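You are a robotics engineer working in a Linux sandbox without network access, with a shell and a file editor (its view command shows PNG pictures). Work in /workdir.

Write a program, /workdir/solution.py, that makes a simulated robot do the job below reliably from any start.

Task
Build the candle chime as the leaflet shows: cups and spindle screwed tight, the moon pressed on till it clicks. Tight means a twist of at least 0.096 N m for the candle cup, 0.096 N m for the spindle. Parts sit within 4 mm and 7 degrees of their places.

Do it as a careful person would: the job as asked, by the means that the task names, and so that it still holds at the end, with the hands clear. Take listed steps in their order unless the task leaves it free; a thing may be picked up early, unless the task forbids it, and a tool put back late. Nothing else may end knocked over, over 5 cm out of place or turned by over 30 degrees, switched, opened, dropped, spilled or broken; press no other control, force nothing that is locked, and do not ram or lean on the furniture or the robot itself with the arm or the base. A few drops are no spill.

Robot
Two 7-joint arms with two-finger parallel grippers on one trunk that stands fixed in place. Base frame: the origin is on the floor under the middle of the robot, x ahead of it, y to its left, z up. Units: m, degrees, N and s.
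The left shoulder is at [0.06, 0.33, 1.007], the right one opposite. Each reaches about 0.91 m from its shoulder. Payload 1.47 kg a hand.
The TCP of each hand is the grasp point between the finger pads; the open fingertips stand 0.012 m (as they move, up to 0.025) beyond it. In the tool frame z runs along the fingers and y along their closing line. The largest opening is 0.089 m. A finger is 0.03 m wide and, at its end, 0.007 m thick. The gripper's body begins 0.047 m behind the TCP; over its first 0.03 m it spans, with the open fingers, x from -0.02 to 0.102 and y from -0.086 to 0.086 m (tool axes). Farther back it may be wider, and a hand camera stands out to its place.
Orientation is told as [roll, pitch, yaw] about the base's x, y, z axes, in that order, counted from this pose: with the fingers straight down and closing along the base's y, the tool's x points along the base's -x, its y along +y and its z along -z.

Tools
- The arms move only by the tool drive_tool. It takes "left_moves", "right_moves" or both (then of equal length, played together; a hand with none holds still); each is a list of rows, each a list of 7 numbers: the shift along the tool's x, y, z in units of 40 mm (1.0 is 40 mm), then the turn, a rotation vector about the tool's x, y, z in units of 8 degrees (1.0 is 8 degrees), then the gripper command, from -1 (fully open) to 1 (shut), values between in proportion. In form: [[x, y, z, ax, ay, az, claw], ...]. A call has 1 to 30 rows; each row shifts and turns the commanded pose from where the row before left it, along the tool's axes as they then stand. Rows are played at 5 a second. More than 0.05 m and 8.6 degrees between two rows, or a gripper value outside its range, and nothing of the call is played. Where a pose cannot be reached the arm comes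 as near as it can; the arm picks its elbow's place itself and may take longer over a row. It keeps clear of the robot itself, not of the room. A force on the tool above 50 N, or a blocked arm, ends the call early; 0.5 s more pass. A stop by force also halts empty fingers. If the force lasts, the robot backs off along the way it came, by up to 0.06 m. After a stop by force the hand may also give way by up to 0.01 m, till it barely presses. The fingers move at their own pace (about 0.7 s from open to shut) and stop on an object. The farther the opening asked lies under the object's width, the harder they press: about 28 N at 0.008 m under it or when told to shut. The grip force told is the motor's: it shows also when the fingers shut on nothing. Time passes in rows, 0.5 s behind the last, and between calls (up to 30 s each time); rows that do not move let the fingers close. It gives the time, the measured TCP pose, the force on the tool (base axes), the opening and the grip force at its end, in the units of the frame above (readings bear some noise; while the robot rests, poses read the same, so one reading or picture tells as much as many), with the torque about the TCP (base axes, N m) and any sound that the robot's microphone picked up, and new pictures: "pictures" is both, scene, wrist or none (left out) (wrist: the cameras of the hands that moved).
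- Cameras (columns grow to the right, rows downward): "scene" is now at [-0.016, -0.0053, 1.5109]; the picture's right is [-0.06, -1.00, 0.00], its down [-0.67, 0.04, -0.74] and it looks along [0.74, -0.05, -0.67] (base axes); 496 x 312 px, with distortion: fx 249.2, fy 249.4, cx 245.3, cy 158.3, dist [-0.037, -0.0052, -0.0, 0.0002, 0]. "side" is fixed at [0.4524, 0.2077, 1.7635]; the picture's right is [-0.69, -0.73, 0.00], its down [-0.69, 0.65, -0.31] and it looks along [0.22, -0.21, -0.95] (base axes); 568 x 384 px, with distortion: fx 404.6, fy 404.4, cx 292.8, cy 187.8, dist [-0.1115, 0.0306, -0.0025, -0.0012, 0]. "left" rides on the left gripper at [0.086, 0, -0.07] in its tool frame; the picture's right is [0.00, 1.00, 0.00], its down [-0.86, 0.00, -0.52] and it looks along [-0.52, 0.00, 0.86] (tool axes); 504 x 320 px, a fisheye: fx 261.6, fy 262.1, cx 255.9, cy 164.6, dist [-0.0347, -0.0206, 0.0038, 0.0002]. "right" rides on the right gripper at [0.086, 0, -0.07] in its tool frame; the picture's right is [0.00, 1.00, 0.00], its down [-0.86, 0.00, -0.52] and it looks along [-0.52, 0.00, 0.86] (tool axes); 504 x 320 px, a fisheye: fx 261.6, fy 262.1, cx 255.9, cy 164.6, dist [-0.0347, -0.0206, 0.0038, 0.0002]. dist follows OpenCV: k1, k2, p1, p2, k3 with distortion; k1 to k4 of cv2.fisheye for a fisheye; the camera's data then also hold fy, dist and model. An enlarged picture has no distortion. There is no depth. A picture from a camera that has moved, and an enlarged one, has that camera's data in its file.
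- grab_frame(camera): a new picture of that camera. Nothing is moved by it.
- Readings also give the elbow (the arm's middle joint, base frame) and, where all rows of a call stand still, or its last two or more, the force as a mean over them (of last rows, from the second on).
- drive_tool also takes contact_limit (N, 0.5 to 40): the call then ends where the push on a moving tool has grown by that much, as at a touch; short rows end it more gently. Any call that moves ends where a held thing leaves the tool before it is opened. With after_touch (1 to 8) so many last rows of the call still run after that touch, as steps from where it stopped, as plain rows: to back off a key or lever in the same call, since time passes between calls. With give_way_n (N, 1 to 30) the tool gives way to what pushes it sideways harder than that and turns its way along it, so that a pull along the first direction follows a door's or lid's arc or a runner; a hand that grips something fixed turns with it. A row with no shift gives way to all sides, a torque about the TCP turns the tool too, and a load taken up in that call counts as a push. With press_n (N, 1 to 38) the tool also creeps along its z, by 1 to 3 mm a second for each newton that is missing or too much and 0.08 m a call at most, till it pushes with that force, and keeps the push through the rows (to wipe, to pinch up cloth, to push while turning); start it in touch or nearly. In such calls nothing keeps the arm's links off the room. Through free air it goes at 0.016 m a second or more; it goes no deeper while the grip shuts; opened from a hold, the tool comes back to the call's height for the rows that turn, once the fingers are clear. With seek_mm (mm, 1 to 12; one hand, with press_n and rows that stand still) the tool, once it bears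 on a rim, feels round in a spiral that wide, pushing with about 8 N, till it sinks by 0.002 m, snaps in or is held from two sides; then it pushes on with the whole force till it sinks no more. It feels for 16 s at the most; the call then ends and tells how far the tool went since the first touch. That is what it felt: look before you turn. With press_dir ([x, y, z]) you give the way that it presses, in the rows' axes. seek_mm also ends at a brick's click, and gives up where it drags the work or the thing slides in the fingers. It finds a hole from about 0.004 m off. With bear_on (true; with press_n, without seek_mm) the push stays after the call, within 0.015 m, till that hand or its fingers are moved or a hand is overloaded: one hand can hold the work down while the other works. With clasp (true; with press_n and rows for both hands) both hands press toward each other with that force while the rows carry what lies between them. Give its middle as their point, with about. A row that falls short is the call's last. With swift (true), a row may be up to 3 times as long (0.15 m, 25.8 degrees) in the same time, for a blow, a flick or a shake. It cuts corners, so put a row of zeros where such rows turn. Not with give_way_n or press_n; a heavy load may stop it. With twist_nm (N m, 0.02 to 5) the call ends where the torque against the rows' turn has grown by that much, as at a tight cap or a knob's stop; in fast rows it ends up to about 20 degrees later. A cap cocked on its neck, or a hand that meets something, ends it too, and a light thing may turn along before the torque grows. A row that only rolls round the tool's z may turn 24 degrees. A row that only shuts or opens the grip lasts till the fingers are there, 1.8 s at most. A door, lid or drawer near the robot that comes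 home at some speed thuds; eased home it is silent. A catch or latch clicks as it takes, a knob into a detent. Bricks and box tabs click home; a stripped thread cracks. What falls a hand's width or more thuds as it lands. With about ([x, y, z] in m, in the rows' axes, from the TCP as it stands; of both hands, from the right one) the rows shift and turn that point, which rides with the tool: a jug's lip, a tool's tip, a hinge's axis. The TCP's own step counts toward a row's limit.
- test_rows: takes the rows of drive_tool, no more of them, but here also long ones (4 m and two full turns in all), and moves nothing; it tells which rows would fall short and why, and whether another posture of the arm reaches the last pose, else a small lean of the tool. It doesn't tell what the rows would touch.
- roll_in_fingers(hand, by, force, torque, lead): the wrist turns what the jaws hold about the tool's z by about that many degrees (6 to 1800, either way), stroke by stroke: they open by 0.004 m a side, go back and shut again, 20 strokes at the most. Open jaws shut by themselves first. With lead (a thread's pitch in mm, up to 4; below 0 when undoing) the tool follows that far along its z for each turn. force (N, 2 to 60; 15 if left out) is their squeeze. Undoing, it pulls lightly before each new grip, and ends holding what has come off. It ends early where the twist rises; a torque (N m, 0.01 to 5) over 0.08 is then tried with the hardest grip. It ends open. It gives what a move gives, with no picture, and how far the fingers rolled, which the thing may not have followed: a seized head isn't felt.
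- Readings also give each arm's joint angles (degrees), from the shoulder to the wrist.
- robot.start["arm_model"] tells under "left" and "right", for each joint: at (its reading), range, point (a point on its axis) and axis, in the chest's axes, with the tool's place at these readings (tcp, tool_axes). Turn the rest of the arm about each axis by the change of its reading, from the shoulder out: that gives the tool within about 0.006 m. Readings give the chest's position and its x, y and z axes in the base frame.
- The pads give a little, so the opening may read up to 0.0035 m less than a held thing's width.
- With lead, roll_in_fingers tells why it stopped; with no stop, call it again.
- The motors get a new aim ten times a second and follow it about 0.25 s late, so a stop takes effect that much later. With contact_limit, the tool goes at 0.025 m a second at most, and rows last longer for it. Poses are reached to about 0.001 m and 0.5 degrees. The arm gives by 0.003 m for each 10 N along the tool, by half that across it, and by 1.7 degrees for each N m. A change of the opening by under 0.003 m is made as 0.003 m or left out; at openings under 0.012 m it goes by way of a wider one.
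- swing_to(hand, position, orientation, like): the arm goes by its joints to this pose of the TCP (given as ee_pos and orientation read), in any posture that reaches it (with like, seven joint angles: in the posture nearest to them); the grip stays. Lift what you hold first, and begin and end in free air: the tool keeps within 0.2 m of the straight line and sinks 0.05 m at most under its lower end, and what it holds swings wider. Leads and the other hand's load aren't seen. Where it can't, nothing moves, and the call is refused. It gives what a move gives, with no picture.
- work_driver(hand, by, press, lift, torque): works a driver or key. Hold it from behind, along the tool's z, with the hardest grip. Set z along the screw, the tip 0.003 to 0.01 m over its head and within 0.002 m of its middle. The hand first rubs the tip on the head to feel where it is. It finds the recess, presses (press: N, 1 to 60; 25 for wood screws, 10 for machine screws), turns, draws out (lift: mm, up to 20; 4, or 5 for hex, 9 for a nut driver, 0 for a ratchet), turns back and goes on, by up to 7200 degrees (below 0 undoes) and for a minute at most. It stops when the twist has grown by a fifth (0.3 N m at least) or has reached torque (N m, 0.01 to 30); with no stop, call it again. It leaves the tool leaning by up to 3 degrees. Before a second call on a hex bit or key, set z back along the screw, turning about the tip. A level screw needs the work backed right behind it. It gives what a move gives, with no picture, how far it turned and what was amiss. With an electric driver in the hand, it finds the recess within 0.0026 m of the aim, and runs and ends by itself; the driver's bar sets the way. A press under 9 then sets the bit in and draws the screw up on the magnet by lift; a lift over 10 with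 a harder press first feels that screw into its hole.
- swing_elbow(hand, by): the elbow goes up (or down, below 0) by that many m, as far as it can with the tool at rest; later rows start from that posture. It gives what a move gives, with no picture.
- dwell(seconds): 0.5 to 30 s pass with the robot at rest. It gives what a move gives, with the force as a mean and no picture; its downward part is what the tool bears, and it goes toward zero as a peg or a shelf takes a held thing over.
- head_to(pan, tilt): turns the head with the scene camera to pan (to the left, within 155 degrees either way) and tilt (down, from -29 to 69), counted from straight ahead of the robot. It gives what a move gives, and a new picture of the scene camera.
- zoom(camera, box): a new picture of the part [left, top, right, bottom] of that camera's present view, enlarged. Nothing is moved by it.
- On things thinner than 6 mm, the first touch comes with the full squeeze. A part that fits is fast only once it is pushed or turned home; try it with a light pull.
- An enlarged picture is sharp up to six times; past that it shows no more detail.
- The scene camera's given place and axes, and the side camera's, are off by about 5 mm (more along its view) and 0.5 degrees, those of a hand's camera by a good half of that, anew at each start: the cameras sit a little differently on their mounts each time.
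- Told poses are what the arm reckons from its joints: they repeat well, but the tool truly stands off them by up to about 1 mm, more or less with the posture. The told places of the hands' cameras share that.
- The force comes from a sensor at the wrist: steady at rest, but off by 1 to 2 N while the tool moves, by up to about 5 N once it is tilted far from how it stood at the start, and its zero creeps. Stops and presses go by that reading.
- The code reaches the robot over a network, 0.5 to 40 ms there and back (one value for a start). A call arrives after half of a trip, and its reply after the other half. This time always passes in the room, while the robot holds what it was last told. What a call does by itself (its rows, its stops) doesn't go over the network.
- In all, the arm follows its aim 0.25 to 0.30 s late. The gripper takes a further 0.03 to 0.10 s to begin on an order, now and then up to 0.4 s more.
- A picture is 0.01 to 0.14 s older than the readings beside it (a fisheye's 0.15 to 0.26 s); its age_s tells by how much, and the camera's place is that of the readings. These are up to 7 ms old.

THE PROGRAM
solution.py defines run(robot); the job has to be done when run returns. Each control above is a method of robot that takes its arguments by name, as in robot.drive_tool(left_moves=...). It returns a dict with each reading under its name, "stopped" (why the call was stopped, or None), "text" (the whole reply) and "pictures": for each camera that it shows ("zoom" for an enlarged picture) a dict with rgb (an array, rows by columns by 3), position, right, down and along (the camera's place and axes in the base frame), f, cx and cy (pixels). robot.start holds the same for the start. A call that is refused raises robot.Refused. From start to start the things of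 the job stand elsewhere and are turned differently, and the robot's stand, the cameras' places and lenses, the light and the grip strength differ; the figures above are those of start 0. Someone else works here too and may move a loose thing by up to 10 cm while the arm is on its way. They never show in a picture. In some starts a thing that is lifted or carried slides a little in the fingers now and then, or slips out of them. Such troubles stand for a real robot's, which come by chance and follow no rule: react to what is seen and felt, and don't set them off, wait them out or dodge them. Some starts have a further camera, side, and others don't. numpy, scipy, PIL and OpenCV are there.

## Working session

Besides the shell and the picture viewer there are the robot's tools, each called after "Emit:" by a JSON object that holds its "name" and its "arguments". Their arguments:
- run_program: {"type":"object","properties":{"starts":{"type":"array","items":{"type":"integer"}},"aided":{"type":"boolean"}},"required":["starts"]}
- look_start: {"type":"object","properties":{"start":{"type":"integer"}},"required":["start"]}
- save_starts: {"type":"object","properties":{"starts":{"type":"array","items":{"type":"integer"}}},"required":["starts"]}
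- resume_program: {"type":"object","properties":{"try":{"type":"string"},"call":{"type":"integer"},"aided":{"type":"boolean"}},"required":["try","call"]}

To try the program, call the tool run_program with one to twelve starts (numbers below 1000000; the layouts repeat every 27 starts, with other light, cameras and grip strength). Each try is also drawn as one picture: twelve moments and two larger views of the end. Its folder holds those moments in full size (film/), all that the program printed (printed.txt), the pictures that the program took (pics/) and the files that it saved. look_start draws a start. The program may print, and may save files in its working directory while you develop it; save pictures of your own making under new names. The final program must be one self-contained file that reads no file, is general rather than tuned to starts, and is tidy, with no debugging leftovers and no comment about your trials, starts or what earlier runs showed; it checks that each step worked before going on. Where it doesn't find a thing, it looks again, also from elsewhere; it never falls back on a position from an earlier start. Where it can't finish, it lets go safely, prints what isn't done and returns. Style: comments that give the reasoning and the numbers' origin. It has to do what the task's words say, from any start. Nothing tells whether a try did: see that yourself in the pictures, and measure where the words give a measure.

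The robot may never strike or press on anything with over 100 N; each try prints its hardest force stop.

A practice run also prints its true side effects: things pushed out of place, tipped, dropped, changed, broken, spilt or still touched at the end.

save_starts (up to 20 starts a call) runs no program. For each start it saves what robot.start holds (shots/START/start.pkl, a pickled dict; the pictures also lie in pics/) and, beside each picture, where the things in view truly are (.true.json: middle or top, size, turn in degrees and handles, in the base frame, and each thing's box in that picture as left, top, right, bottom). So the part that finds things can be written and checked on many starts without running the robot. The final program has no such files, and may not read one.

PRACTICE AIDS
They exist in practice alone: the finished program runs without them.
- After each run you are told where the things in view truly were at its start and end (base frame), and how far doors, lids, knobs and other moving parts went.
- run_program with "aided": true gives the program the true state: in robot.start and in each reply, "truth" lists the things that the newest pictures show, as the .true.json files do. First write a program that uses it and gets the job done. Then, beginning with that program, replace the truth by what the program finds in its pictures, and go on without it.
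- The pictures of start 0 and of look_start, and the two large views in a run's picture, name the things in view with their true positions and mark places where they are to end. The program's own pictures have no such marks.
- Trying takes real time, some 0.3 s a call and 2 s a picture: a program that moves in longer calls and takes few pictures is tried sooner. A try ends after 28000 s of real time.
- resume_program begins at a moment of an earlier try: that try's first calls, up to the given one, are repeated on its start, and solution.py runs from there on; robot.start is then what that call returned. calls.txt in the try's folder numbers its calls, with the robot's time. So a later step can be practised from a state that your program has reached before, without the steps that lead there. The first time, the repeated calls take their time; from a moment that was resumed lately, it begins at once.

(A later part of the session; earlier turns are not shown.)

View /workdir/runs/025_start13/film.png

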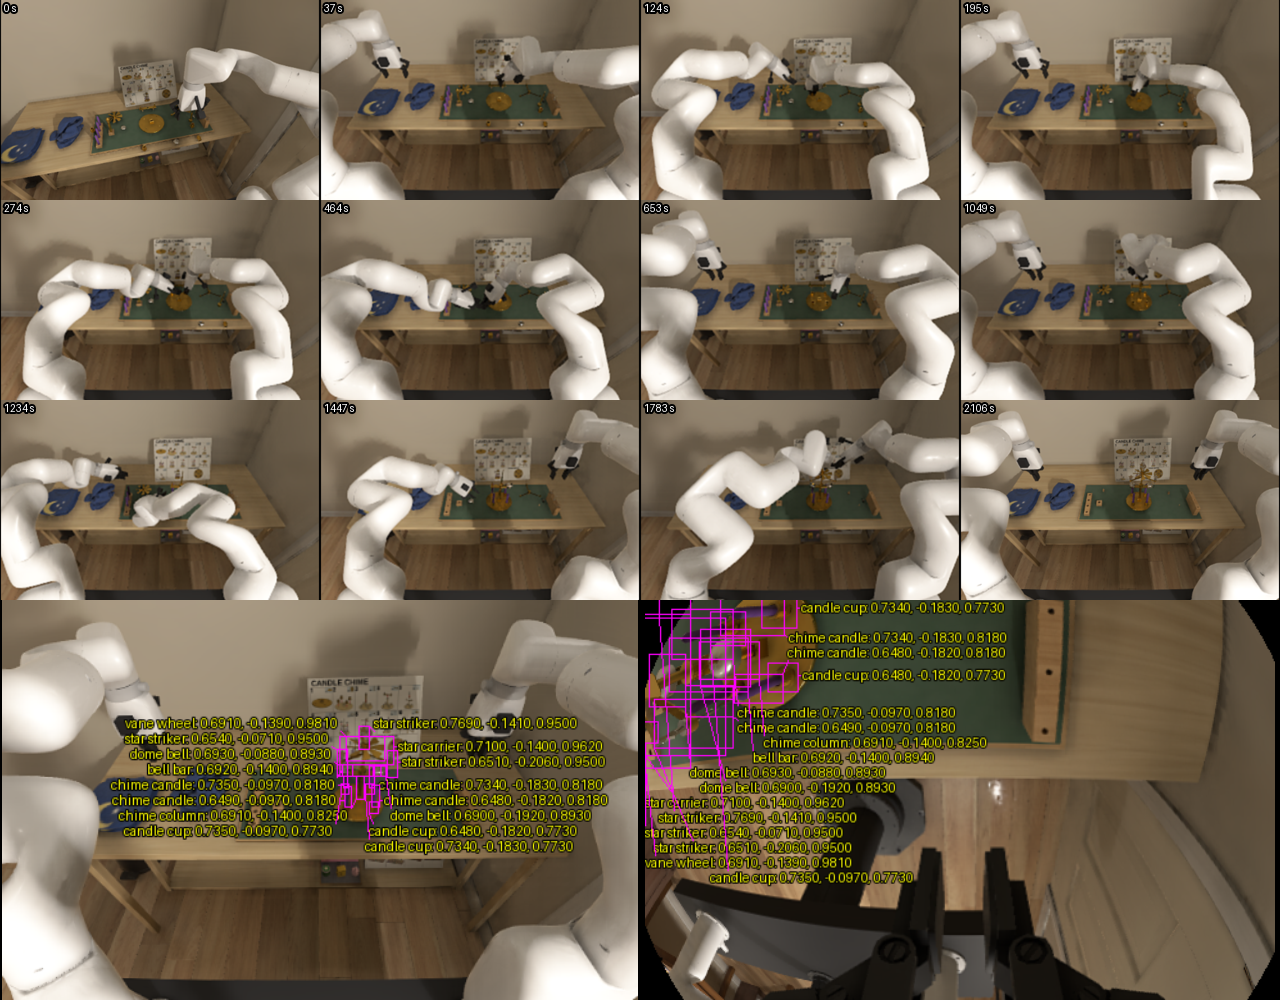

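```bash
cd /workdir; cp -r src src_v6; cat src/a_geometry.py src/b_kit.py
```

```text
"""Builds the candle chime of the leaflet with two arms.

The program knows the kit's shapes but no places. It finds every part by
matching its outline to the cameras' pictures, searches a grip that is free
both where the part lies and where it goes, and measures part and seat together
with both hand cameras just before each joint is made. Joints are made under a
force limit and checked afterwards.

Lengths are in m (shapes in mm), angles in degrees unless said otherwise. Poses
are 4 x 4 matrices in the robot's base frame; most functions take stacks of them.
"""
import itertools
from dataclasses import dataclass
from functools import cached_property

import cv2
import numpy as np
from scipy.sparse.csgraph import dijkstra
from scipy.spatial import KDTree
from scipy.spatial.transform import Rotation

MM = 0.001
DEG = np.pi / 180
UP = np.array([0.0, 0.0, 1.0])
FORBIDDEN = 10      # a cost from here up marks what must not be done
RANDOM = np.random.default_rng(0)


class Trouble(Exception):
    """A step did not work; the message says what was seen or felt."""


# ------------------------------------------------------------------ geometry

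def pose(position=(0, 0, 0), rotation=np.eye(3)):
    position = np.asarray(position, float)
    T = np.zeros(np.broadcast_shapes(position.shape[:-1], rotation.shape[:-2]) + (4, 4))
    T[..., :3, :3], T[..., :3, 3], T[..., 3, 3] = rotation, position, 1
    return T


def vector(x=0, y=0, z=0):
    return np.stack(np.broadcast_arrays(x, y, z), -1).astype(float)


def spin(rotvec):
    """Rotation matrices of rotation vectors (radians)."""
    return Rotation.from_rotvec(rotvec.reshape(-1, 3)).as_matrix().reshape(rotvec.shape + (3,))


def turn(x=0, y=0, z=0):
    """The pose that turns about the fixed x, y and z axes, in that order."""
    return pose(rotation=spin(vector(z=z) * DEG) @ spin(vector(y=y) * DEG) @ spin(vector(x=x) * DEG))


def move(x=0, y=0, z=0):
    return pose(vector(x, y, z))


def shift(x):
    """The pose of a correction: a translation and a rotation vector."""
    return pose(x[..., :3], spin(x[..., 3:]))


def inverse(T):
    R = np.swapaxes(T[..., :3, :3], -1, -2)
    return pose(-(R @ T[..., :3, 3:])[..., 0], R)


def apply(T, points):
    return points @ np.swapaxes(T[..., :3, :3], -1, -2) + T[..., None, :3, 3]


def dot(a, b):
    return (a * b).sum(-1)


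def length(v):
    return np.sqrt(dot(v, v))


def unit(v):
    return v / (length(v)[..., None] + 1e-12)


def angle(a, b):
    return np.arccos(np.clip(dot(unit(a), unit(b)), -1, 1)) / DEG


def angle_about(axis, a, b):
    """The signed angle from a to b, both at right angles to the axis."""
    return np.arctan2(dot(np.cross(a, b), axis), dot(a, b)) / DEG


def bearing(v):
    return np.arctan2(v[..., 1], v[..., 0]) / DEG


def wrap(degrees, period=360):
    return (degrees + period / 2) % period - period / 2


def rotvec(T):
    return Rotation.from_matrix(T[..., :3, :3]).as_rotvec()


def apart(A, B):
    """Distance and angle between poses."""
    cosine = ((A[..., :3, :3] * B[..., :3, :3]).sum((-1, -2)) - 1) / 2
    return length(A[..., :3, 3] - B[..., :3, 3]), np.arccos(np.clip(cosine, -1, 1)) / DEG


def line(A, B, step, degrees=8.0):
    """Evenly spaced poses from just after A to B."""
    distance, twist = apart(A, B)
    count = max(1, int(np.ceil(max(distance / step, twist / degrees) - 1e-6)))
    t = np.arange(1, count + 1)[:, None] / count
    return pose(A[:3, 3] + t * (B[:3, 3] - A[:3, 3]), A[:3, :3] @ spin(t * rotvec(inverse(A) @ B)))


def thinned(points, cell):
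    """One of the points in each cube; the cubes' size may differ from point to point."""
    cell = np.broadcast_to(cell, len(points))
    index = np.floor(points / cell[:, None]).astype(np.int64) @ [1, 1 << 14, 1 << 28]
    return points[np.unique(index + ((cell * 1e4).astype(np.int64) << 44), return_index=True)[1]]


def grid(*axes):
    return np.stack(np.meshgrid(*axes, indexing="ij"), -1).reshape(-1, len(axes))


def around(middle, half):
    """The middles of the faces of a box."""
    return middle + np.vstack([np.eye(3), -np.eye(3)]) * half


def search(cost, low, high, first=1500, batch=250, rounds=8, keep=25, seeds=()):
    """Minimises cost(rows of parameters, bar) in a box by a small evolution strategy.

    The costs here have many valleys and hard walls, so it starts from random
    samples and then varies the best, at step sizes from coarse to fine. A cost
    need not be worked out exactly once it is known to lie above the bar.
    Gives the best parameters and their cost.
    """
    low, high = np.array(low, float), np.array(high, float)
    best = np.vstack([RANDOM.uniform(low, high, (first, len(low))), *seeds])
    costs = cost(best, np.inf)
    for _ in range(rounds):
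        order = np.argsort(costs)[:keep]
        best, costs = best[order], costs[order]
        size = 10 ** RANDOM.uniform(-2.3, -0.5, (batch, 1)) * (RANDOM.random((batch, len(low))) < 0.6)
        parents = best[(RANDOM.random(batch) ** 2 * len(best)).astype(int)]
        trial = np.clip(parents + size * (high - low) * RANDOM.normal(size=size.shape), low, high)
        best, costs = np.vstack([best, trial]), np.r_[costs, cost(trial, costs[-1])]
    return best[costs.argmin()], costs.min()


# -------------------------------------------------------------------- shapes
# A solid is a "loft": a stack of closed rings with equally many corners, in mm.

def lathe(profile, at=(0, 0), sides=36):
    """A round solid from its (radius, height) profile."""
    a = np.arange(sides) * 2 * np.pi / sides
    return np.array([vector(at[0] + r * np.cos(a), at[1] + r * np.sin(a), z) for r, z in profile])


def prism(profile, at=(0, 0)):
    """A solid with rectangular rings from its (half length, half width, height) profile."""
    corners = np.array([(1, 1), (-1, 1), (-1, -1), (1, -1)])
    return np.array([vector(*(at + corners * (x, y)).T, z) for x, y, z in profile])


def square(profile):
    return prism([(half, half, z) for half, z in profile])


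def box(x, y, bottom, top, at=(0, 0)):
    return prism([(0, 0, bottom), (x, y, bottom), (x, y, top), (0, 0, top)], at)


def plate(outline, thickness, middle):
    """A flat solid in the x-z plane whose whole outline is seen from its middle."""
    x, z = np.transpose(outline)
    return np.array([vector(middle[0] + k * (x - middle[0]), side * thickness / 2, middle[1] + k * (z - middle[1]))
                     for k, side in ((0, -1), (1, -1), (1, 1), (0, 1))])


def turned(loft, **angles):
    return loft @ turn(**angles)[:3, :3].T


class Mesh:
    """Solids as triangles (for hiding), edges (for outlines) and a skin of points (for clearance)."""

    def __init__(self, *lofts):
        self.lofts = lofts
        triangles, edges, skin = [], [], []
        for loft in lofts:
            rings = loft * MM
            ahead = np.roll(rings, -1, 1)
            a, b, c, d = rings[:-1], ahead[:-1], ahead[1:], rings[1:]
            normal = np.cross(c - a, d - b)
            if dot(normal, a + b + c + d - 4 * rings.mean((0, 1))).sum() < 0:
                normal, b, d = -normal, d, b
            normal = unit(normal)
            triangles += [np.stack(corners, 2).reshape(-1, 3, 3) for corners in ((a, b, c), (a, c, d))]
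            edges.append(np.stack([rings[1:-1], ahead[1:-1], normal[:-1], normal[1:]], 2).reshape(-1, 4, 3))
            edges.append(np.stack([rings[:-1], rings[1:], np.roll(normal, 1, 1), normal], 2).reshape(-1, 4, 3))
            for p, q, r, s in np.stack([a, b, c, d], 2).reshape(-1, 4, 3):
                u, v = (np.linspace(0, 1, 2 + int(max(length(e), length(f)) / (1.5 * MM)))[:, None]
                        for e, f in ((q - p, r - s), (s - p, r - q)))
                skin.append(((1 - v[:, None]) * (p + u * (q - p)) + v[:, None] * (s + u * (r - s))).reshape(-1, 3))
        triangles = np.concatenate(triangles)
        self.triangles = triangles[length(np.cross(*np.diff(triangles, axis=1).swapaxes(0, 1))) > 1e-12]
        self.skin = thinned(np.concatenate(skin), 2 * MM)
        self.middle = (self.skin.min(0) + self.skin.max(0)) / 2
        self.radius = length(self.skin - self.middle).max()

        # Every edge between two differently facing faces is cut into pieces of 1 mm at most.
        start, end, left, right = np.concatenate(edges).swapaxes(0, 1)
        pieces = np.ceil(length(end - start) / MM - 1e-6).astype(int) * (dot(left, right) < 0.9999)
        i = np.repeat(np.arange(len(pieces)), pieces)
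        self.along = (end - start)[i] / pieces[i, None]
        self.points = start[i] + self.along * (np.arange(len(i)) - (np.cumsum(pieces) - pieces)[i] + 0.5)[:, None]
        self.left, self.right = left[i], right[i]
        self.sharp = dot(self.left, self.right) < np.cos(30 * DEG)

    def edges_from(self, eye):
        """The pieces that show as lines from the eye: the silhouette and sharp edges in front."""
        left, right = dot(self.left, eye - self.points) > 0, dot(self.right, eye - self.points) > 0
        return np.flatnonzero((left != right) | (self.sharp & left))


# ------------------------------------------------------------------- the kit
# Sizes are in mm, measured on close pictures of the parts. A part's frame has
# its origin in the middle of its underside and z up, as it sits in the chime.

@dataclass(frozen=True)
class Grip:
    """A stretch of a part, along z, that the pads may close on (mm)."""
    low: float
    high: float
    width: float
    flat: bool = False      # two faces across the part's y; else a round stretch
    at: float = 0           # where a round stretch's axis lies along the part's x

    def points(self, mesh):
        """Where the pads can bear, seen along their closing line."""
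        if not self.flat:
            return vector(self.at, 0, np.linspace(self.low, self.high, 40)) * MM
        x, y, z = mesh.skin.T / MM
        return mesh.skin[(abs(y - self.width / 2) < 0.3) & (z >= self.low) & (z <= self.high)] * (1, 0, 1)


@dataclass(eq=False)
class Kind:
    name: str
    colour: str
    mesh: Mesh
    period: float = 0       # it looks the same after this turn about z; 0 if round
    grips: tuple = ()       # a thread is tightened by the first
    depth: float = 0        # mm from first meeting its seat to sitting home
    short: float = 0        # mm of that which a thread or a catch holds back
    play: tuple = ()        # of the joint: mm sideways, degrees of tilt, degrees of spin
    lies: tuple = ((0, 0),)  # its ways to rest on a table: (spin, tilt) pairs
    holder: Mesh = None     # what it first stands on or in, in the part's frame
    raised: float = 0       # mm that this holder keeps it over the mat
    sunk: float = 0         # mm that it must rise to be out of this holder

    @property
    def spins_freely(self):
        return bool(self.play) and self.play[2] > 5


def base_mesh():
    rounded = [(82 + 2 * np.cos(a), 6 + 2 * np.sin(a)) for a in np.linspace(0, np.pi / 2, 5)]
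    studs = [lathe([(2.6, 8), (2.6, 15), (2, 16), (0, 16)], at, 18) for at in STUDS]
    socket = square([(13, 8), (13, 29), (12, 30), (7.85, 30), (6.35, 28.5), (6.35, 8), (0, 8)])
    return Mesh(lathe([(0, 0), (83, 0), (84, 1), *rounded, (0, 8)], sides=120), socket, *studs)


def column_mesh():
    rings = [corner for z in (30, 36, 101.5, 107.5) for corner in ((7.5, z - 2), (8.2, z), (7.5, z + 2))]
    return Mesh(square([(0, 0), (6, 0), (6, 24), (0, 24)]),
                lathe([(0, 24), (7.5, 24), *rings, (7.5, 113.6), (11, 116.6), (11, 119.6), (0, 119.6)]),
                square([(5, 119.6), (5, 122.7), (4, 124), (0, 124)]),
                lathe([(2.8, 124), (2.8, 133.8), (2.2, 135), (0, 135)], sides=18))


def bar_mesh():
    posts = [lathe([(5, 4.5), (5, 22), (1.9, 22), (1.9, 31.6), (0.6, 34), (0, 34)], (x, 0), 24) for x in (-52, 52)]
    return Mesh(prism([(5.3, 5.3, 0), (62, 10, 0), (62, 10, 4.5), (5.3, 5.3, 4.5), (5.3, 5.3, 0)]), *posts)


def carrier_mesh():
    eye = lathe([(2.2, 0), (6.5, 0), (6.5, 10), (3.3, 10), (2.2, 8.8), (2.2, 0)], (78, 0), 24)
    spokes = [turned(solid, z=a) for a in EYES for solid in (eye, box(32.5, 4, 0, 2, (39.5, 0)))]
    return Mesh(lathe([(2.65, 0), (8, 0), (8, 16), (2.65, 16), (2.65, 0)]), *spokes)


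def striker_mesh():
    a, r = np.arange(10) * 36 * DEG, np.tile([15, 7.3], 5)
    return Mesh(lathe([(0, 0), (1.75, 0), (1.75, 63), (6, 63), (6, 66), (1.75, 66), (1.75, 75), (0, 75)], sides=24),
                plate(np.c_[r * np.sin(a), 80.6 + r * np.cos(a)], 2, (0, 80.6)))


def vane_mesh():
    blade = plate([(7, -2.1), (50, -11.1), (54, -7.9), (54, 7.9), (50, 11.1), (7, 2.1)], 1, (30, 0))
    blades = [turned(turned(blade, x=112) + (0, 0, 5.5), z=a) for a in range(0, 360, 45)]
    return Mesh(lathe([(2.65, 0), (8, 0), (8, 21), (2.65, 21), (2.65, 0)]), *blades)


def moon_mesh():
    # The crescent is a disc less a smaller one; its opening faces 30 degrees over +x.
    back, hollow = (np.exp(1j * DEG * np.linspace(30 + horn, 390 - horn, 25)) for horn in (42, 60))
    back, hollow = 28j + 14 * back, 28j + 4.8 * np.exp(30j * DEG) + 10.15 * hollow
    crescent = np.stack([vector(rim.real, y, rim.imag)
                         for rim, y in ((back, -1.15), (back, 1.15), (hollow, 1.15), (hollow, -1.15))], 1)
    return Mesh(lathe([(0, 12), (2.5, 12), (2.5, 1), (3.4, 0), (7, 0), (7, 12.1), (2, 15), (0, 15)]), crescent)


STUDS = np.array([(1, 1), (1, -1), (-1, 1), (-1, -1)]) * 60 / np.sqrt(2)
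EYES = (90, 210, 330)
PEG = Mesh(lathe([(0, -12), (7, -12), (7, 0), (0, 0)]))

BASE = Kind("base", "brass", base_mesh(), period=90)
CUP = Kind("cup", "brass",
           Mesh(lathe([(0, 9), (2.7, 9), (2.7, 1), (3.7, 0), (9.5, 0), (9.5, 9.5), (14.5, 11.5), (14.5, 13),
                       (10.55, 13), (10.55, 31), (7.9, 31), (6.65, 29.6), (6.65, 13), (0, 13)])),
           grips=(Grip(14, 31, 21), Grip(0, 9.5, 19)), depth=8, short=3, play=(0.2, 0.5, 0),
           lies=((0, 0), (0, 102.5), (0, 180)))
COLUMN = Kind("column", "brass", column_mesh(), period=90,
              grips=(Grip(40, 98, 15),), depth=22, play=(0.2, 0.8, 1.5), lies=((0, 0), (0, 87.6)),
              holder=Mesh(square([(0, -2), (17, -2), (17, 17), (7, 17), (7, 0), (0, 0)])), raised=2, sunk=17)
BAR = Kind("bell bar", "brass", bar_mesh(), period=180,
           grips=(Grip(0, 4.5, 20, flat=True), Grip(5.5, 22, 10, at=52), Grip(5.5, 22, 10, at=-52)),
           depth=15.4, play=(0.3, 0.5, 2), lies=((0, 0), (0, 90), (0, 163)),
           holder=Mesh(*[box(4, 15, -10, 0, (x, 0)) for x in (-40, 40)]), raised=10)
SPINDLE = Kind("spindle", "brass",
               Mesh(lathe([(0, 12), (2.9, 12), (2.9, 1), (3.9, 0), (12, 0), (12, 15), (4.85, 19), (4.85, 72),
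                           (2.43, 72), (2.43, 119.6), (0.8, 122), (0, 122)])),
               grips=(Grip(0, 15, 24), Grip(21, 72, 9.7)), depth=10.9, short=6.5,
               play=(0.2, 0.3, 0), lies=((0, 0), (0, 95.2)))
CANDLE = Kind("candle", "other",
              Mesh(lathe([(0, 0), (6.15, 0), (6.15, 88), (2, 95), (0.5, 95), (0.5, 100), (0, 100)])),
              grips=(Grip(0, 88, 12.3),), depth=18, play=(0.4, 2, 0), lies=((0, 0), (0, 90)), raised=2, sunk=17)
BELL = Kind("bell", "silver",
            Mesh(lathe([(0, 15), (8, 14.5), (16, 8), (16.5, 0), (17.8, 0), (17.8, 5.85), (17.36, 10.1),
                        (14.6, 13.5), (8.26, 16.4), (2.5, 16.9), (2.5, 15.2), (0, 15.2)])),
            grips=(Grip(0, 9, 35.5),), depth=27.2, play=(0.5, 2, 0), lies=((0, 0), (0, 20), (0, 180)))
CARRIER = Kind("star carrier", "brass", carrier_mesh(), period=120,
               grips=(Grip(2, 16, 16),), depth=50, play=(0.2, 0.8, 10), lies=((0, 0), (0, 180)),
               holder=PEG, raised=12, sunk=16)
STRIKER = Kind("striker", "silver", striker_mesh(), period=180,
               grips=(Grip(70, 96, 2, flat=True), Grip(0, 62, 3.5)), depth=63, play=(0.4, 1.5, 10),
               lies=((0, 86),), raised=4, sunk=63)
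VANE = Kind("vane wheel", "brass", vane_mesh(), period=45,
            grips=(Grip(7, 21, 16),), depth=34, play=(0.2, 0.8, 10), lies=((0, 0), (0, 165)),
            holder=PEG, raised=12, sunk=21)
MOON = Kind("moon", "silver", moon_mesh(), period=360,
            grips=(Grip(0, 12, 14), Grip(17, 42, 2.3, flat=True)), depth=9.3, short=1, play=(0.2, 1, 10),
            lies=((15, 95.7), (165, 95.7), (0, 0)))

# Candles and strikers first stand in rows in wooden stands: kind and place along the stand.
RACK = Kind("candle rack", "wood", Mesh(box(91, 16, 0, 19)), period=180)
BLOCK = Kind("striker block", "wood", Mesh(prism([(0, 0, 0), (72, 12, 0), (72, 12, 66), (71, 11, 67), (0, 0, 67)])),
             period=180)
SLOTS = {BLOCK: (STRIKER, (-60, 0, 60)), RACK: (CANDLE, (-75, -25, 25, 75))}

# How many there are of each; in the order of the search, large before small, since a small part fits into a large one.
COUNTS = {VANE: 1, CARRIER: 1, BAR: 1, COLUMN: 1, SPINDLE: 1, CANDLE: 4, STRIKER: 3, CUP: 4, BELL: 2, MOON: 1}

# The kit lies on a board with a green mat; the tray's origin is in the middle of the mat's top.
MAT_HEIGHT, TRAY_HALF = 9 * MM, np.array([164, 379]) * MM
TRAY = Kind("tray", "mat", Mesh(prism([(164, 379, -9), (164, 379, -1), (158, 373, -1), (158, 373, 0), (156, 371, 0)])))
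PLATE = (84 * MM, 8 * MM)   # the base plate's radius and height
```

```bash
cd /workdir; cat src/c_vision.py
```

```text
# -------------------------------------------------------------------- vision

# Steps in colour are taken as a share of the brightness, so that an edge is as strong in the shade as in the light.
DARK = 25           # added to all levels, or the grain in black would count as edges
SPREAD = {"mat": 0.04, "table": 0.04, "wood": 0.05, "silver": 0.06, "brass": 0.12}     # of each colour's chroma
FAINT_EDGE = 0.04   # the share per pixel at which an edge counts half: four times the grain


class Link:
    """A rigid transform: its nominal value and a correction that pictures can find."""

    def __init__(self, nominal):
        self.nominal, self.correction = nominal, np.zeros(6)

    @property
    def pose(self):
        return self.nominal @ shift(self.correction)

    def accept(self):
        """Takes the corrected value as the nominal one."""
        self.nominal, self.correction = self.pose, np.zeros(6)


def leeway(mm=0, degrees=0):
    """How uncertain a link is along and about its three axes."""
    return np.r_[np.broadcast_to(mm, 3) * MM, np.broadcast_to(degrees, 3) * DEG]


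class Chain:
    """Something placed by links in series, which it may share with other things."""

    def pose_with(self, changes):
        T = np.eye(4)
        for link in self.links:
            T = T @ link.nominal @ shift(link.correction + changes.get(link, 0))
        return T

    @property
    def pose(self):
        return self.pose_with({})

    def twists(self, link):
        """How the link's six corrections move the world: columns of (velocity at the origin, rotation)."""
        T = np.eye(4)
        for each in self.links[:self.links.index(link)]:
            T = T @ each.pose
        R, pivot = (T @ link.nominal)[:3, :3], (T @ link.pose)[:3, 3]
        return np.block([[R, np.cross(pivot, R.T).T], [np.zeros((3, 3)), R]])


class Thing(Chain):
    def __init__(self, kind, links, mesh=None):
        self.kind, self.links, self.mesh = kind, links, mesh or kind.mesh
        self.sunk = 0           # mm that it must rise along its axis to be out of what it stands in or on

    @property
    def middle(self):
        return apply(self.pose, self.mesh.middle[None])[0]

    @property
    def skin(self):
        return apply(self.pose, self.mesh.skin)

    @property
    def triangles(self):
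        return apply(self.pose, self.mesh.triangles)


def camera_pose(picture):
    axes = np.c_[picture["right"], picture["down"], picture["along"]]
    return pose(picture["position"], Rotation.from_matrix(axes).as_matrix())


def sample(image, pixels):
    """The image's values at the pixels; zero outside it."""
    # OpenCV takes a table of pixels with under 32767 rows and columns.
    count = pixels.size // 2
    table = np.resize(pixels.astype(np.float32), (count // 256 + 1, 256, 2))
    values = cv2.remap(image, table, None, cv2.INTER_LINEAR).reshape((-1,) + image.shape[2:])
    return values[:count].reshape(pixels.shape[:-1] + image.shape[2:])


class View(Chain):
    """An enlarged (so undistorted) picture. Its links: where the hand or head stood, then those of the camera."""

    def __init__(self, picture, links, screens, palette):
        self.links, self.palette = links, palette
        self.rgb, self.f, self.centre = picture["rgb"], picture["f"], np.array([picture["cx"], picture["cy"]])
        self.image = cv2.GaussianBlur(self.rgb.astype(np.float32) + DARK, (0, 0), 1.0)
        self.free, self.fields = np.ones(self.rgb.shape[:2], np.float32), {}
        self.update()
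        self.screens = screens[length(screens.mean(1) - self.eye) > 0.04]   # the hands, but not this camera's housing

    def update(self):
        T = self.pose
        self.eye, self.axes = T[:3, 3], T[:3, :3]

    def pixels(self, points):
        q = (points - self.eye) @ self.axes
        return q[..., :2] / np.maximum(q[..., 2:], MM) * self.f + self.centre

    def rays(self, pixels):
        return np.c_[(pixels - self.centre) / self.f, np.ones(len(pixels))] @ self.axes.T

    def shows(self, pixels, border=3):
        return ((pixels > border) & (pixels < np.array(self.rgb.shape[1::-1]) - 1 - border)).all(-1)

    def hidden(self, points, triangles):
        """Which points lie behind a triangle, by more than the 0.6 mm that a surface hides its own outline."""
        rays, corners = unit(points - self.eye), triangles - self.eye
        normals = np.cross(corners[:, 1] - corners[:, 0], corners[:, 2] - corners[:, 0])
        offsets = dot(normals, corners[:, 0])
        seen, spots = self.pixels(triangles), self.pixels(points)
        use = (offsets < 0) & (seen.max(1) >= spots.min(0)).all(1) & (seen.min(1) <= spots.max(0)).all(1)
        corners, normals, offsets = corners[use], normals[use], offsets[use]
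        within = np.ones((len(rays), len(corners)), bool)
        for k in range(3):
            within &= rays @ unit(np.cross(corners[:, k], corners[:, k - 1])).T > -1e-7
        i, j = np.nonzero(within)
        slope = np.minimum(dot(rays[i], normals[j]), -1e-15)
        behind = length(points[i] - self.eye) - offsets[j] / slope
        covered = (behind > 0.6 * MM) & (behind * -slope > 0.05 * MM * length(normals[j]))
        return np.isin(np.arange(len(rays)), i[covered])

    def outline(self, mesh, T, screens, most):
        """Indices of edge pieces that this view should show, evenly spread over the picture."""
        i = mesh.edges_from(apply(inverse(T), self.eye[None])[0])
        points = apply(T, mesh.points[i])
        pixels = self.pixels(points)
        run = np.cumsum(length(self.pixels(points + mesh.along[i] @ T[:3, :3].T) - pixels) * self.shows(pixels))
        if len(run) == 0 or run[-1] < 10:
            return i[:0]
        k = np.unique(np.searchsorted(run, np.arange(1, run[-1], max(2, run[-1] / most))))
        return i[k] if screens is None else i[k[~self.hidden(points[k], screens)]]

    def screens_of(self, things):
        return np.concatenate([self.screens, *(thing.triangles for thing in things)])

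    @cached_property
    def chroma(self):
        """Log of red over green and of green over blue: the same in light and shade, and shifted as one by a cast."""
        return -np.diff(np.log(self.image), axis=2)

    @cached_property
    def paint(self):
        """For each colour of the palette, and for "other", how likely each pixel is of it."""
        fits = {name: np.exp(-0.5 * (length(self.chroma - colour) / SPREAD[name]) ** 2) for name, colour in self.palette.items()}
        fits["other"] = np.full(self.free.shape, 0.01)
        return {name: (fit / sum(fits.values())).astype(np.float32) for name, fit in fits.items()}

    def painted(self, colour, points):
        """How likely the picture shows the colour at the points; where it shows them not, an even guess."""
        pixels = self.pixels(points)
        return 0.4 + sample(self.free, pixels) * (sample(self.paint[colour], pixels) - 0.4)

    @cached_property
    def edges(self):
        """The picture's edges as thin lines, with their direction as a doubled angle."""
        dx, dy = (cv2.Sobel(self.image, cv2.CV_32F, *d, scale=1 / 8) / self.image for d in ((1, 0), (0, 1)))
        doubled = ((dx + 1j * dy) ** 2).sum(2)
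        strength, across = np.abs(doubled), np.exp(0.5j * np.angle(doubled))
        here, step = np.indices(strength.shape)[::-1].transpose(1, 2, 0), np.dstack([across.real, across.imag])
        ridge = (strength >= sample(strength, here + step)) & (strength > sample(strength, here - step))
        return np.dstack([doubled.real, doubled.imag]) * (ridge / (strength + FAINT_EDGE ** 2))[..., None]

    def field(self, blur):
        """The unexplained edges, spread by the blur, and where the picture is still unexplained."""
        if blur not in self.fields:
            spread = cv2.GaussianBlur(self.edges * self.free[..., None], (0, 0), blur) * blur * 2.5
            self.fields[blur] = np.dstack([spread, self.free]).astype(np.float32)
        return self.fields[blur]

    def explain(self, triangles):
        """Blanks these triangles, and 3 pixels round them for the blur of their edges."""
        covered = np.zeros(self.free.shape, np.uint8)
        for corners in self.pixels(triangles[((triangles - self.eye) @ self.axes[:, 2] > 0.01).all(1)]):
            cv2.fillConvexPoly(covered, np.rint(corners).astype(np.int32), 1)
        self.free, self.fields = self.free * (1 - cv2.dilate(covered, np.ones((7, 7), np.uint8))), {}

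    def agreement(self, mesh, pieces, T, blur):
        """Per piece, how well the picture has an edge there that runs its way.

        That is 1 at best and about 0 on clutter; a piece that is out of sight counts a little over clutter.
        """
        pixels = self.pixels(apply(T, mesh.points[pieces]))
        x, y = np.moveaxis(unit(self.pixels(apply(T, mesh.points[pieces] + mesh.along[pieces])) - pixels), -1, 0)
        found = sample(self.field(blur), pixels)
        return np.clip((y * y - x * x) * found[..., 0] - 2 * x * y * found[..., 1], -0.3, 1) + 0.1 * (1 - found[..., 2])

    def edges_across(self, pixels, normals, reach):
        """Along each normal: the places of the steps in colour, and their strengths from 0 to 1."""
        k = np.arange(-reach - 2, reach + 3)
        path, along = pixels[:, None] + normals[:, None] * k[:, None], normals[:, None] @ [[0, -1], [1, 0]]
        colour = sum(sample(self.image, path + side * along) for side in (-2, 0, 2)) / 3
        # A step and its two neighbours are divided by the same brightness, lest the peak slide to the dark side.
        change, level = (colour[:, 2:] - colour[:, :-2]) / 2, np.maximum(colour[:, 2:-2], DARK)
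        before, at, after = (length(step / level) for step in (change[:, :-2], change[:, 1:-1], change[:, 2:]))
        peak = (at > before) & (at >= after) & self.shows(path[:, 2:-2], 4)
        places = k[2:-2] + peak * (before - after) / np.minimum(2 * (before - 2 * at + after), -1e-9)
        return places, peak * at ** 2 / (at ** 2 + FAINT_EDGE ** 2)


class Camera(Chain):
    def __init__(self, robot, name, stand):
        self.robot, self.name, self.lens = robot, name, robot.start["pictures"][name]
        # The error of the mount comes first, so that it turns about the TCP.
        self.mount, self.palette = Link(np.eye(4)), {}
        self.links = [self.mount, Link(inverse(stand) @ camera_pose(self.lens))]

    def shoot(self, stand, points, screens):
        """An enlarged picture that takes in the points. The lens's distortion is small enough for a margin to cover."""
        q = apply(inverse(stand.pose @ self.pose), points)
        off_axis = np.minimum(angle(q, UP), 80) * DEG
        radius = self.lens["f"] * (off_axis if self.lens.get("model") == "fisheye" else np.tan(off_axis))
        pixels = unit(q[:, :2]) * radius[:, None] + (self.lens["cx"], self.lens["cy"])
        size = np.array(self.lens["rgb"].shape[1::-1])
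        # A box under a sixth of the picture shows no more detail.
        half = np.clip(np.ptp(pixels, axis=0) / 2 + 5, size / 12, size / 2)
        middle = np.clip((pixels.min(0) + pixels.max(0)) / 2, half, size - half)
        reply = self.robot.zoom(camera=self.name, box=np.rint(np.r_[middle - half, middle + half]).astype(int).tolist())
        return View(reply["pictures"]["zoom"], [stand, *self.links], screens, self.palette)


def scan(thing, views, ranges, around=()):
    """Searches the links, within their ranges, for where the thing's outline meets the most edges.

    Gives the blur used, in pixels: the result is good to about that.
    """
    links, span = list(ranges), np.concatenate(list(ranges.values()))
    outlines = [(view, view.outline(thing.mesh, thing.pose, view.screens_of([thing, *around]), 150)) for view in views]
    outlines = [(view, pieces) for view, pieces in outlines if len(pieces)]
    if not outlines:
        return 1
    # About eight blurs to the range, so that the first random samples can't all miss the peak.
    reach = max(span.reshape(-1, 6)[:, :3].max(), span.reshape(-1, 6)[:, 3:].max() * thing.mesh.radius)
    blurs = [int(np.clip(reach * view.f / length(thing.middle - view.eye) / 8, 2, 8)) for view, _ in outlines]

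    def cost(rows, _):
        T = thing.pose_with(dict(zip(links, np.split(rows * span, len(links), axis=1))))
        scores = [view.agreement(thing.mesh, pieces, T, blur) for (view, pieces), blur in zip(outlines, blurs)]
        return 0.02 * dot(rows, rows * (span > 0)) - np.hstack(scores).mean(1)

    best, _ = search(cost, -np.ones(len(span)), np.ones(len(span)), seeds=[np.zeros(len(span))])
    for link, change in zip(links, np.split(best * span, len(links))):
        link.correction = link.correction + change
    return max(blurs)


def scan_spin(thing, views, span, around=()):
    """Turns the thing about its own z to where it fits best, and gives that turn. Each step needs its own outline."""
    link, step = thing.links[-1], min(5, 3 * MM / length(thing.mesh.skin[:, :2]).max() / DEG)
    start, spins, scores = link.pose, step * np.arange(-(span // step), span // step + 1), []
    for degrees in spins:
        link.nominal, link.correction = start @ turn(z=degrees), np.zeros(6)
        found = [view.agreement(thing.mesh, view.outline(thing.mesh, thing.pose, view.screens_of([thing, *around]), 400),
                                thing.pose, 3) for view in views if view.shows(view.pixels(thing.middle), -200)]
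        scores.append(np.concatenate([[0], *found]).mean() - 1e-4 * abs(degrees))
    link.nominal = start @ turn(z=spins[np.argmax(scores)])
    return spins[np.argmax(scores)]


def adjust(things, views, leeways, width=4, around=()):
    """Corrects the links named in leeways so that the things' outlines lie on the pictures' edges.

    Each outline point is drawn to the edges across it, the nearer the more; the
    width of that pull shrinks from the given one to a pixel, so that shadows and
    reflections close by drop out. A leeway is a standard deviation about the
    link's nominal value. Gives, for each thing, the share of its outline that
    then lies on an edge, and the number of outline points.
    """
    links, sigma = list(leeways), np.concatenate(list(leeways.values()))
    while True:
        rows, places, strengths, owners = [], [], [], []
        for view in views:
            screens = view.screens_of([*things, *around])
            for number, thing in enumerate(things):
                T = thing.pose
                pieces = view.outline(thing.mesh, T, screens, 500)
                if not len(pieces):
                    continue
                points = apply(T, thing.mesh.points[pieces])
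                pixels = view.pixels(points)
                normals = unit(view.pixels(points + thing.mesh.along[pieces] @ T[:3, :3].T) - pixels) @ [[0, 1], [-1, 0]]
                # Pixels along the normal for each metre that the point moves, then for each twist.
                pull = np.c_[normals * view.f, -dot(normals, pixels - view.centre)] @ view.axes.T
                pull /= ((points - view.eye) @ view.axes[:, 2])[:, None]
                pull = np.c_[pull, np.cross(points, pull)]
                rows.append(np.hstack([pull @ thing.twists(link) if link in thing.links else
                                       -pull @ view.twists(link) if link in view.links else 0 * pull for link in links]))
                place, strength = view.edges_across(pixels, normals, int(2.5 * width) + 2)
                places.append(place), strengths.append(strength), owners.append(np.full(len(pieces), number))
        if not rows:
            return [(0, 0)] * len(things)
        J, places, strengths, owners = np.vstack(rows) * sigma, *map(np.concatenate, (places, strengths, owners))
        before = np.concatenate([link.correction for link in links]) / np.where(sigma > 0, sigma, np.inf)
        change = np.zeros(len(sigma))
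        for w in np.repeat(np.maximum([width, 0.7 * width, 0.5 * width], 0.8), 3):
            miss = places - (J @ change)[:, None]
            weight = strengths * np.exp(-0.5 * (miss / w) ** 2)
            weight /= (weight.sum(1, keepdims=True) + 0.15) * (2 * w) ** 2
            change += np.linalg.solve((J.T * weight.sum(1)) @ J + np.eye(len(sigma)),
                                      J.T @ dot(weight, miss) - before - change)
        for link, step in zip(links, np.split(change * sigma, len(links))):
            link.correction = link.correction + step
        for view in views:
            view.update()
        if width <= 1.5:
            met = (strengths * np.exp(-0.5 * ((places - (J @ change)[:, None]) / 1.5) ** 2)).max(1)
            return [(met[owners == n].sum() / max(1, (owners == n).sum()), (owners == n).sum()) for n in range(len(things))]
        width = max(1.5, width / 2)


def locate(thing, views, span, around=()):
    """Finds the thing within a span of its last link, keeps what it found, and gives the share of outline seen."""
    link = thing.links[-1]
    blur = scan(thing, views, {link: span}, around)
    link.accept()
    share, _ = adjust([thing], views, {link: span / 2}, 1.5 * blur, around)[0]
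    link.accept()
    return share


def slack(thing, mm):
    """A leeway in which no point of the thing moves by much more than so many mm."""
    degrees = min(15, mm * MM / thing.mesh.radius / DEG)
    return leeway(mm, (degrees, degrees, degrees * (thing.kind.period > 0)))


def pinpoint(thing, views, around):
    """Locates a part that is known to about 4 mm, whatever its spin: from afar, a square foot hardly shows that."""
    share = locate(thing, views, slack(thing, 4), around)
    if thing.kind.period and abs(scan_spin(thing, views, thing.kind.period / 2, around)) > 0:
        share = locate(thing, views, slack(thing, 4), around)
    return share


def evidence(things, views, around):
    """How much the pictures speak for the things: their outline points on edges, less the 42 % that clutter can give."""
    return sum((share - 0.42) * count for share, count in adjust(things, views, {things[0].links[0]: leeway()}, 1.5, around))


# ------------------------------------------------------------------- finding

# In pictures from afar a part has a likeness of 0.15 to 0.6, by what hides it; the best false match about 0.1.
LIKELY, SURE = 0.1, 0.3


def rests(kind):
    """The ways that the kind rests on level ground: its pose, and the turn after which that looks the same."""
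    if kind.holder:
        yield move(z=kind.raised * MM), kind.period
    for spun, tilt in kind.lies:
        T = turn(x=tilt) @ turn(z=spun)
        x, y, _ = apply(T, kind.mesh.middle[None])[0] * (tilt > 0)
        yield move(-x, -y, -apply(T, kind.mesh.skin)[:, 2].min()) @ T, 360 if tilt % 180 else kind.period


def likeness(kind, T, views, blur=MM, around=None):
    """For a stack of nearby poses: the share of outline within a blur of edges, times that of skin in the right colour.

    Given the things around, only what they and the thing itself leave in sight counts; else it is a quick guess.
    """
    mesh, middle, edges, colours = kind.mesh, T[len(T) // 2], [], []
    for view in views:
        skin, screens = mesh.skin[::len(mesh.skin) // (30 if around is None else 200) + 1], None
        if around is not None:
            screens = np.concatenate([view.screens_of(around), apply(middle, mesh.triangles)])
            skin = skin[~view.hidden(apply(middle, skin), screens)]
        pieces = view.outline(mesh, middle, screens, 40 if around is None else 200)
        if len(pieces) and len(skin):
            pixels = int(np.clip(np.rint(blur * view.f / length(middle[:3, 3] - view.eye)), 1, 12))
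            edges.append(view.agreement(mesh, pieces, T, pixels).mean(1))
            colours.append(view.painted(kind.colour, apply(T, skin)).mean(1))
    # What few views show is less sure.
    return np.sum(edges, 0) * np.sum(colours, 0) / (len(edges) + 0.3) ** 2 + np.zeros(len(T))


def seek(kind, views, spots, around, refuted=(), enough=SURE):
    """The likeliest thing of this kind that rests on one of the spots and is still unexplained; None if none is likely.

    A match counts less where a closer look has refuted one before. Once one is likely enough, no other rest is tried.
    """
    tints = [cv2.GaussianBlur(view.paint[kind.colour] * view.free, (0, 0), 5) for view in views]
    best, most = None, LIKELY
    for rest, period in rests(kind):
        # Only where the views show its colour round its middle is it worth trying each turn.
        middles = spots + (rest @ (0, 0, kind.mesh.middle[2], 1))[2] * UP
        tint = sum(sample(image, view.pixels(middles)) for view, image in zip(views, tints))
        tint /= sum(sample(view.free, view.pixels(middles)) for view in views) + 0.5
        some, found = spots[tint > max(0.12, np.sort(tint)[-1500:][0])], []
        # Within a tile the outline is much the same from spot to spot.
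        tiles = np.floor(some[:, :2] / 0.08) @ (1, 100)
        yaws = np.arange(0, max(period, 1), min(20, 6 * MM / kind.mesh.radius / DEG))
        for tile in np.unique(tiles):
            poses = pose(some[tiles == tile]) @ turn(z=yaws[:, None]) @ rest
            watching = [view for view in views if view.shows(view.pixels(poses[0, 0, :3, 3]), -50)]
            scores = np.array([likeness(kind, T, watching, 3 * MM) for T in poses])
            # Every turn that beats its neighbours stays in: by this quick guess, the part's mirror image may be ahead.
            peaks = scores.max(1)
            for k in np.flatnonzero((peaks >= np.roll(peaks, 1)) & (peaks >= np.roll(peaks, -1))):
                found.append((peaks[k], poses[k, scores[k].argmax()]))
        for _, T in sorted(found, key=lambda each: -each[0])[:6 if period else 4]:
            thing = Thing(kind, [Link(T)])
            locate(thing, views, slack(thing, 4), around)
            score = likeness(kind, thing.pose[None], views, around=around)[0] * (0.8 if rest[2, 2] < -0.9 else 1)
            score *= 0.7 ** sum(other.kind is kind and length(other.middle - thing.middle) < 0.01 for other in refuted)
            if score > most:
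                best, most = thing, score
        if most > enough:
            break
    if best: best.score = most
    return best
```

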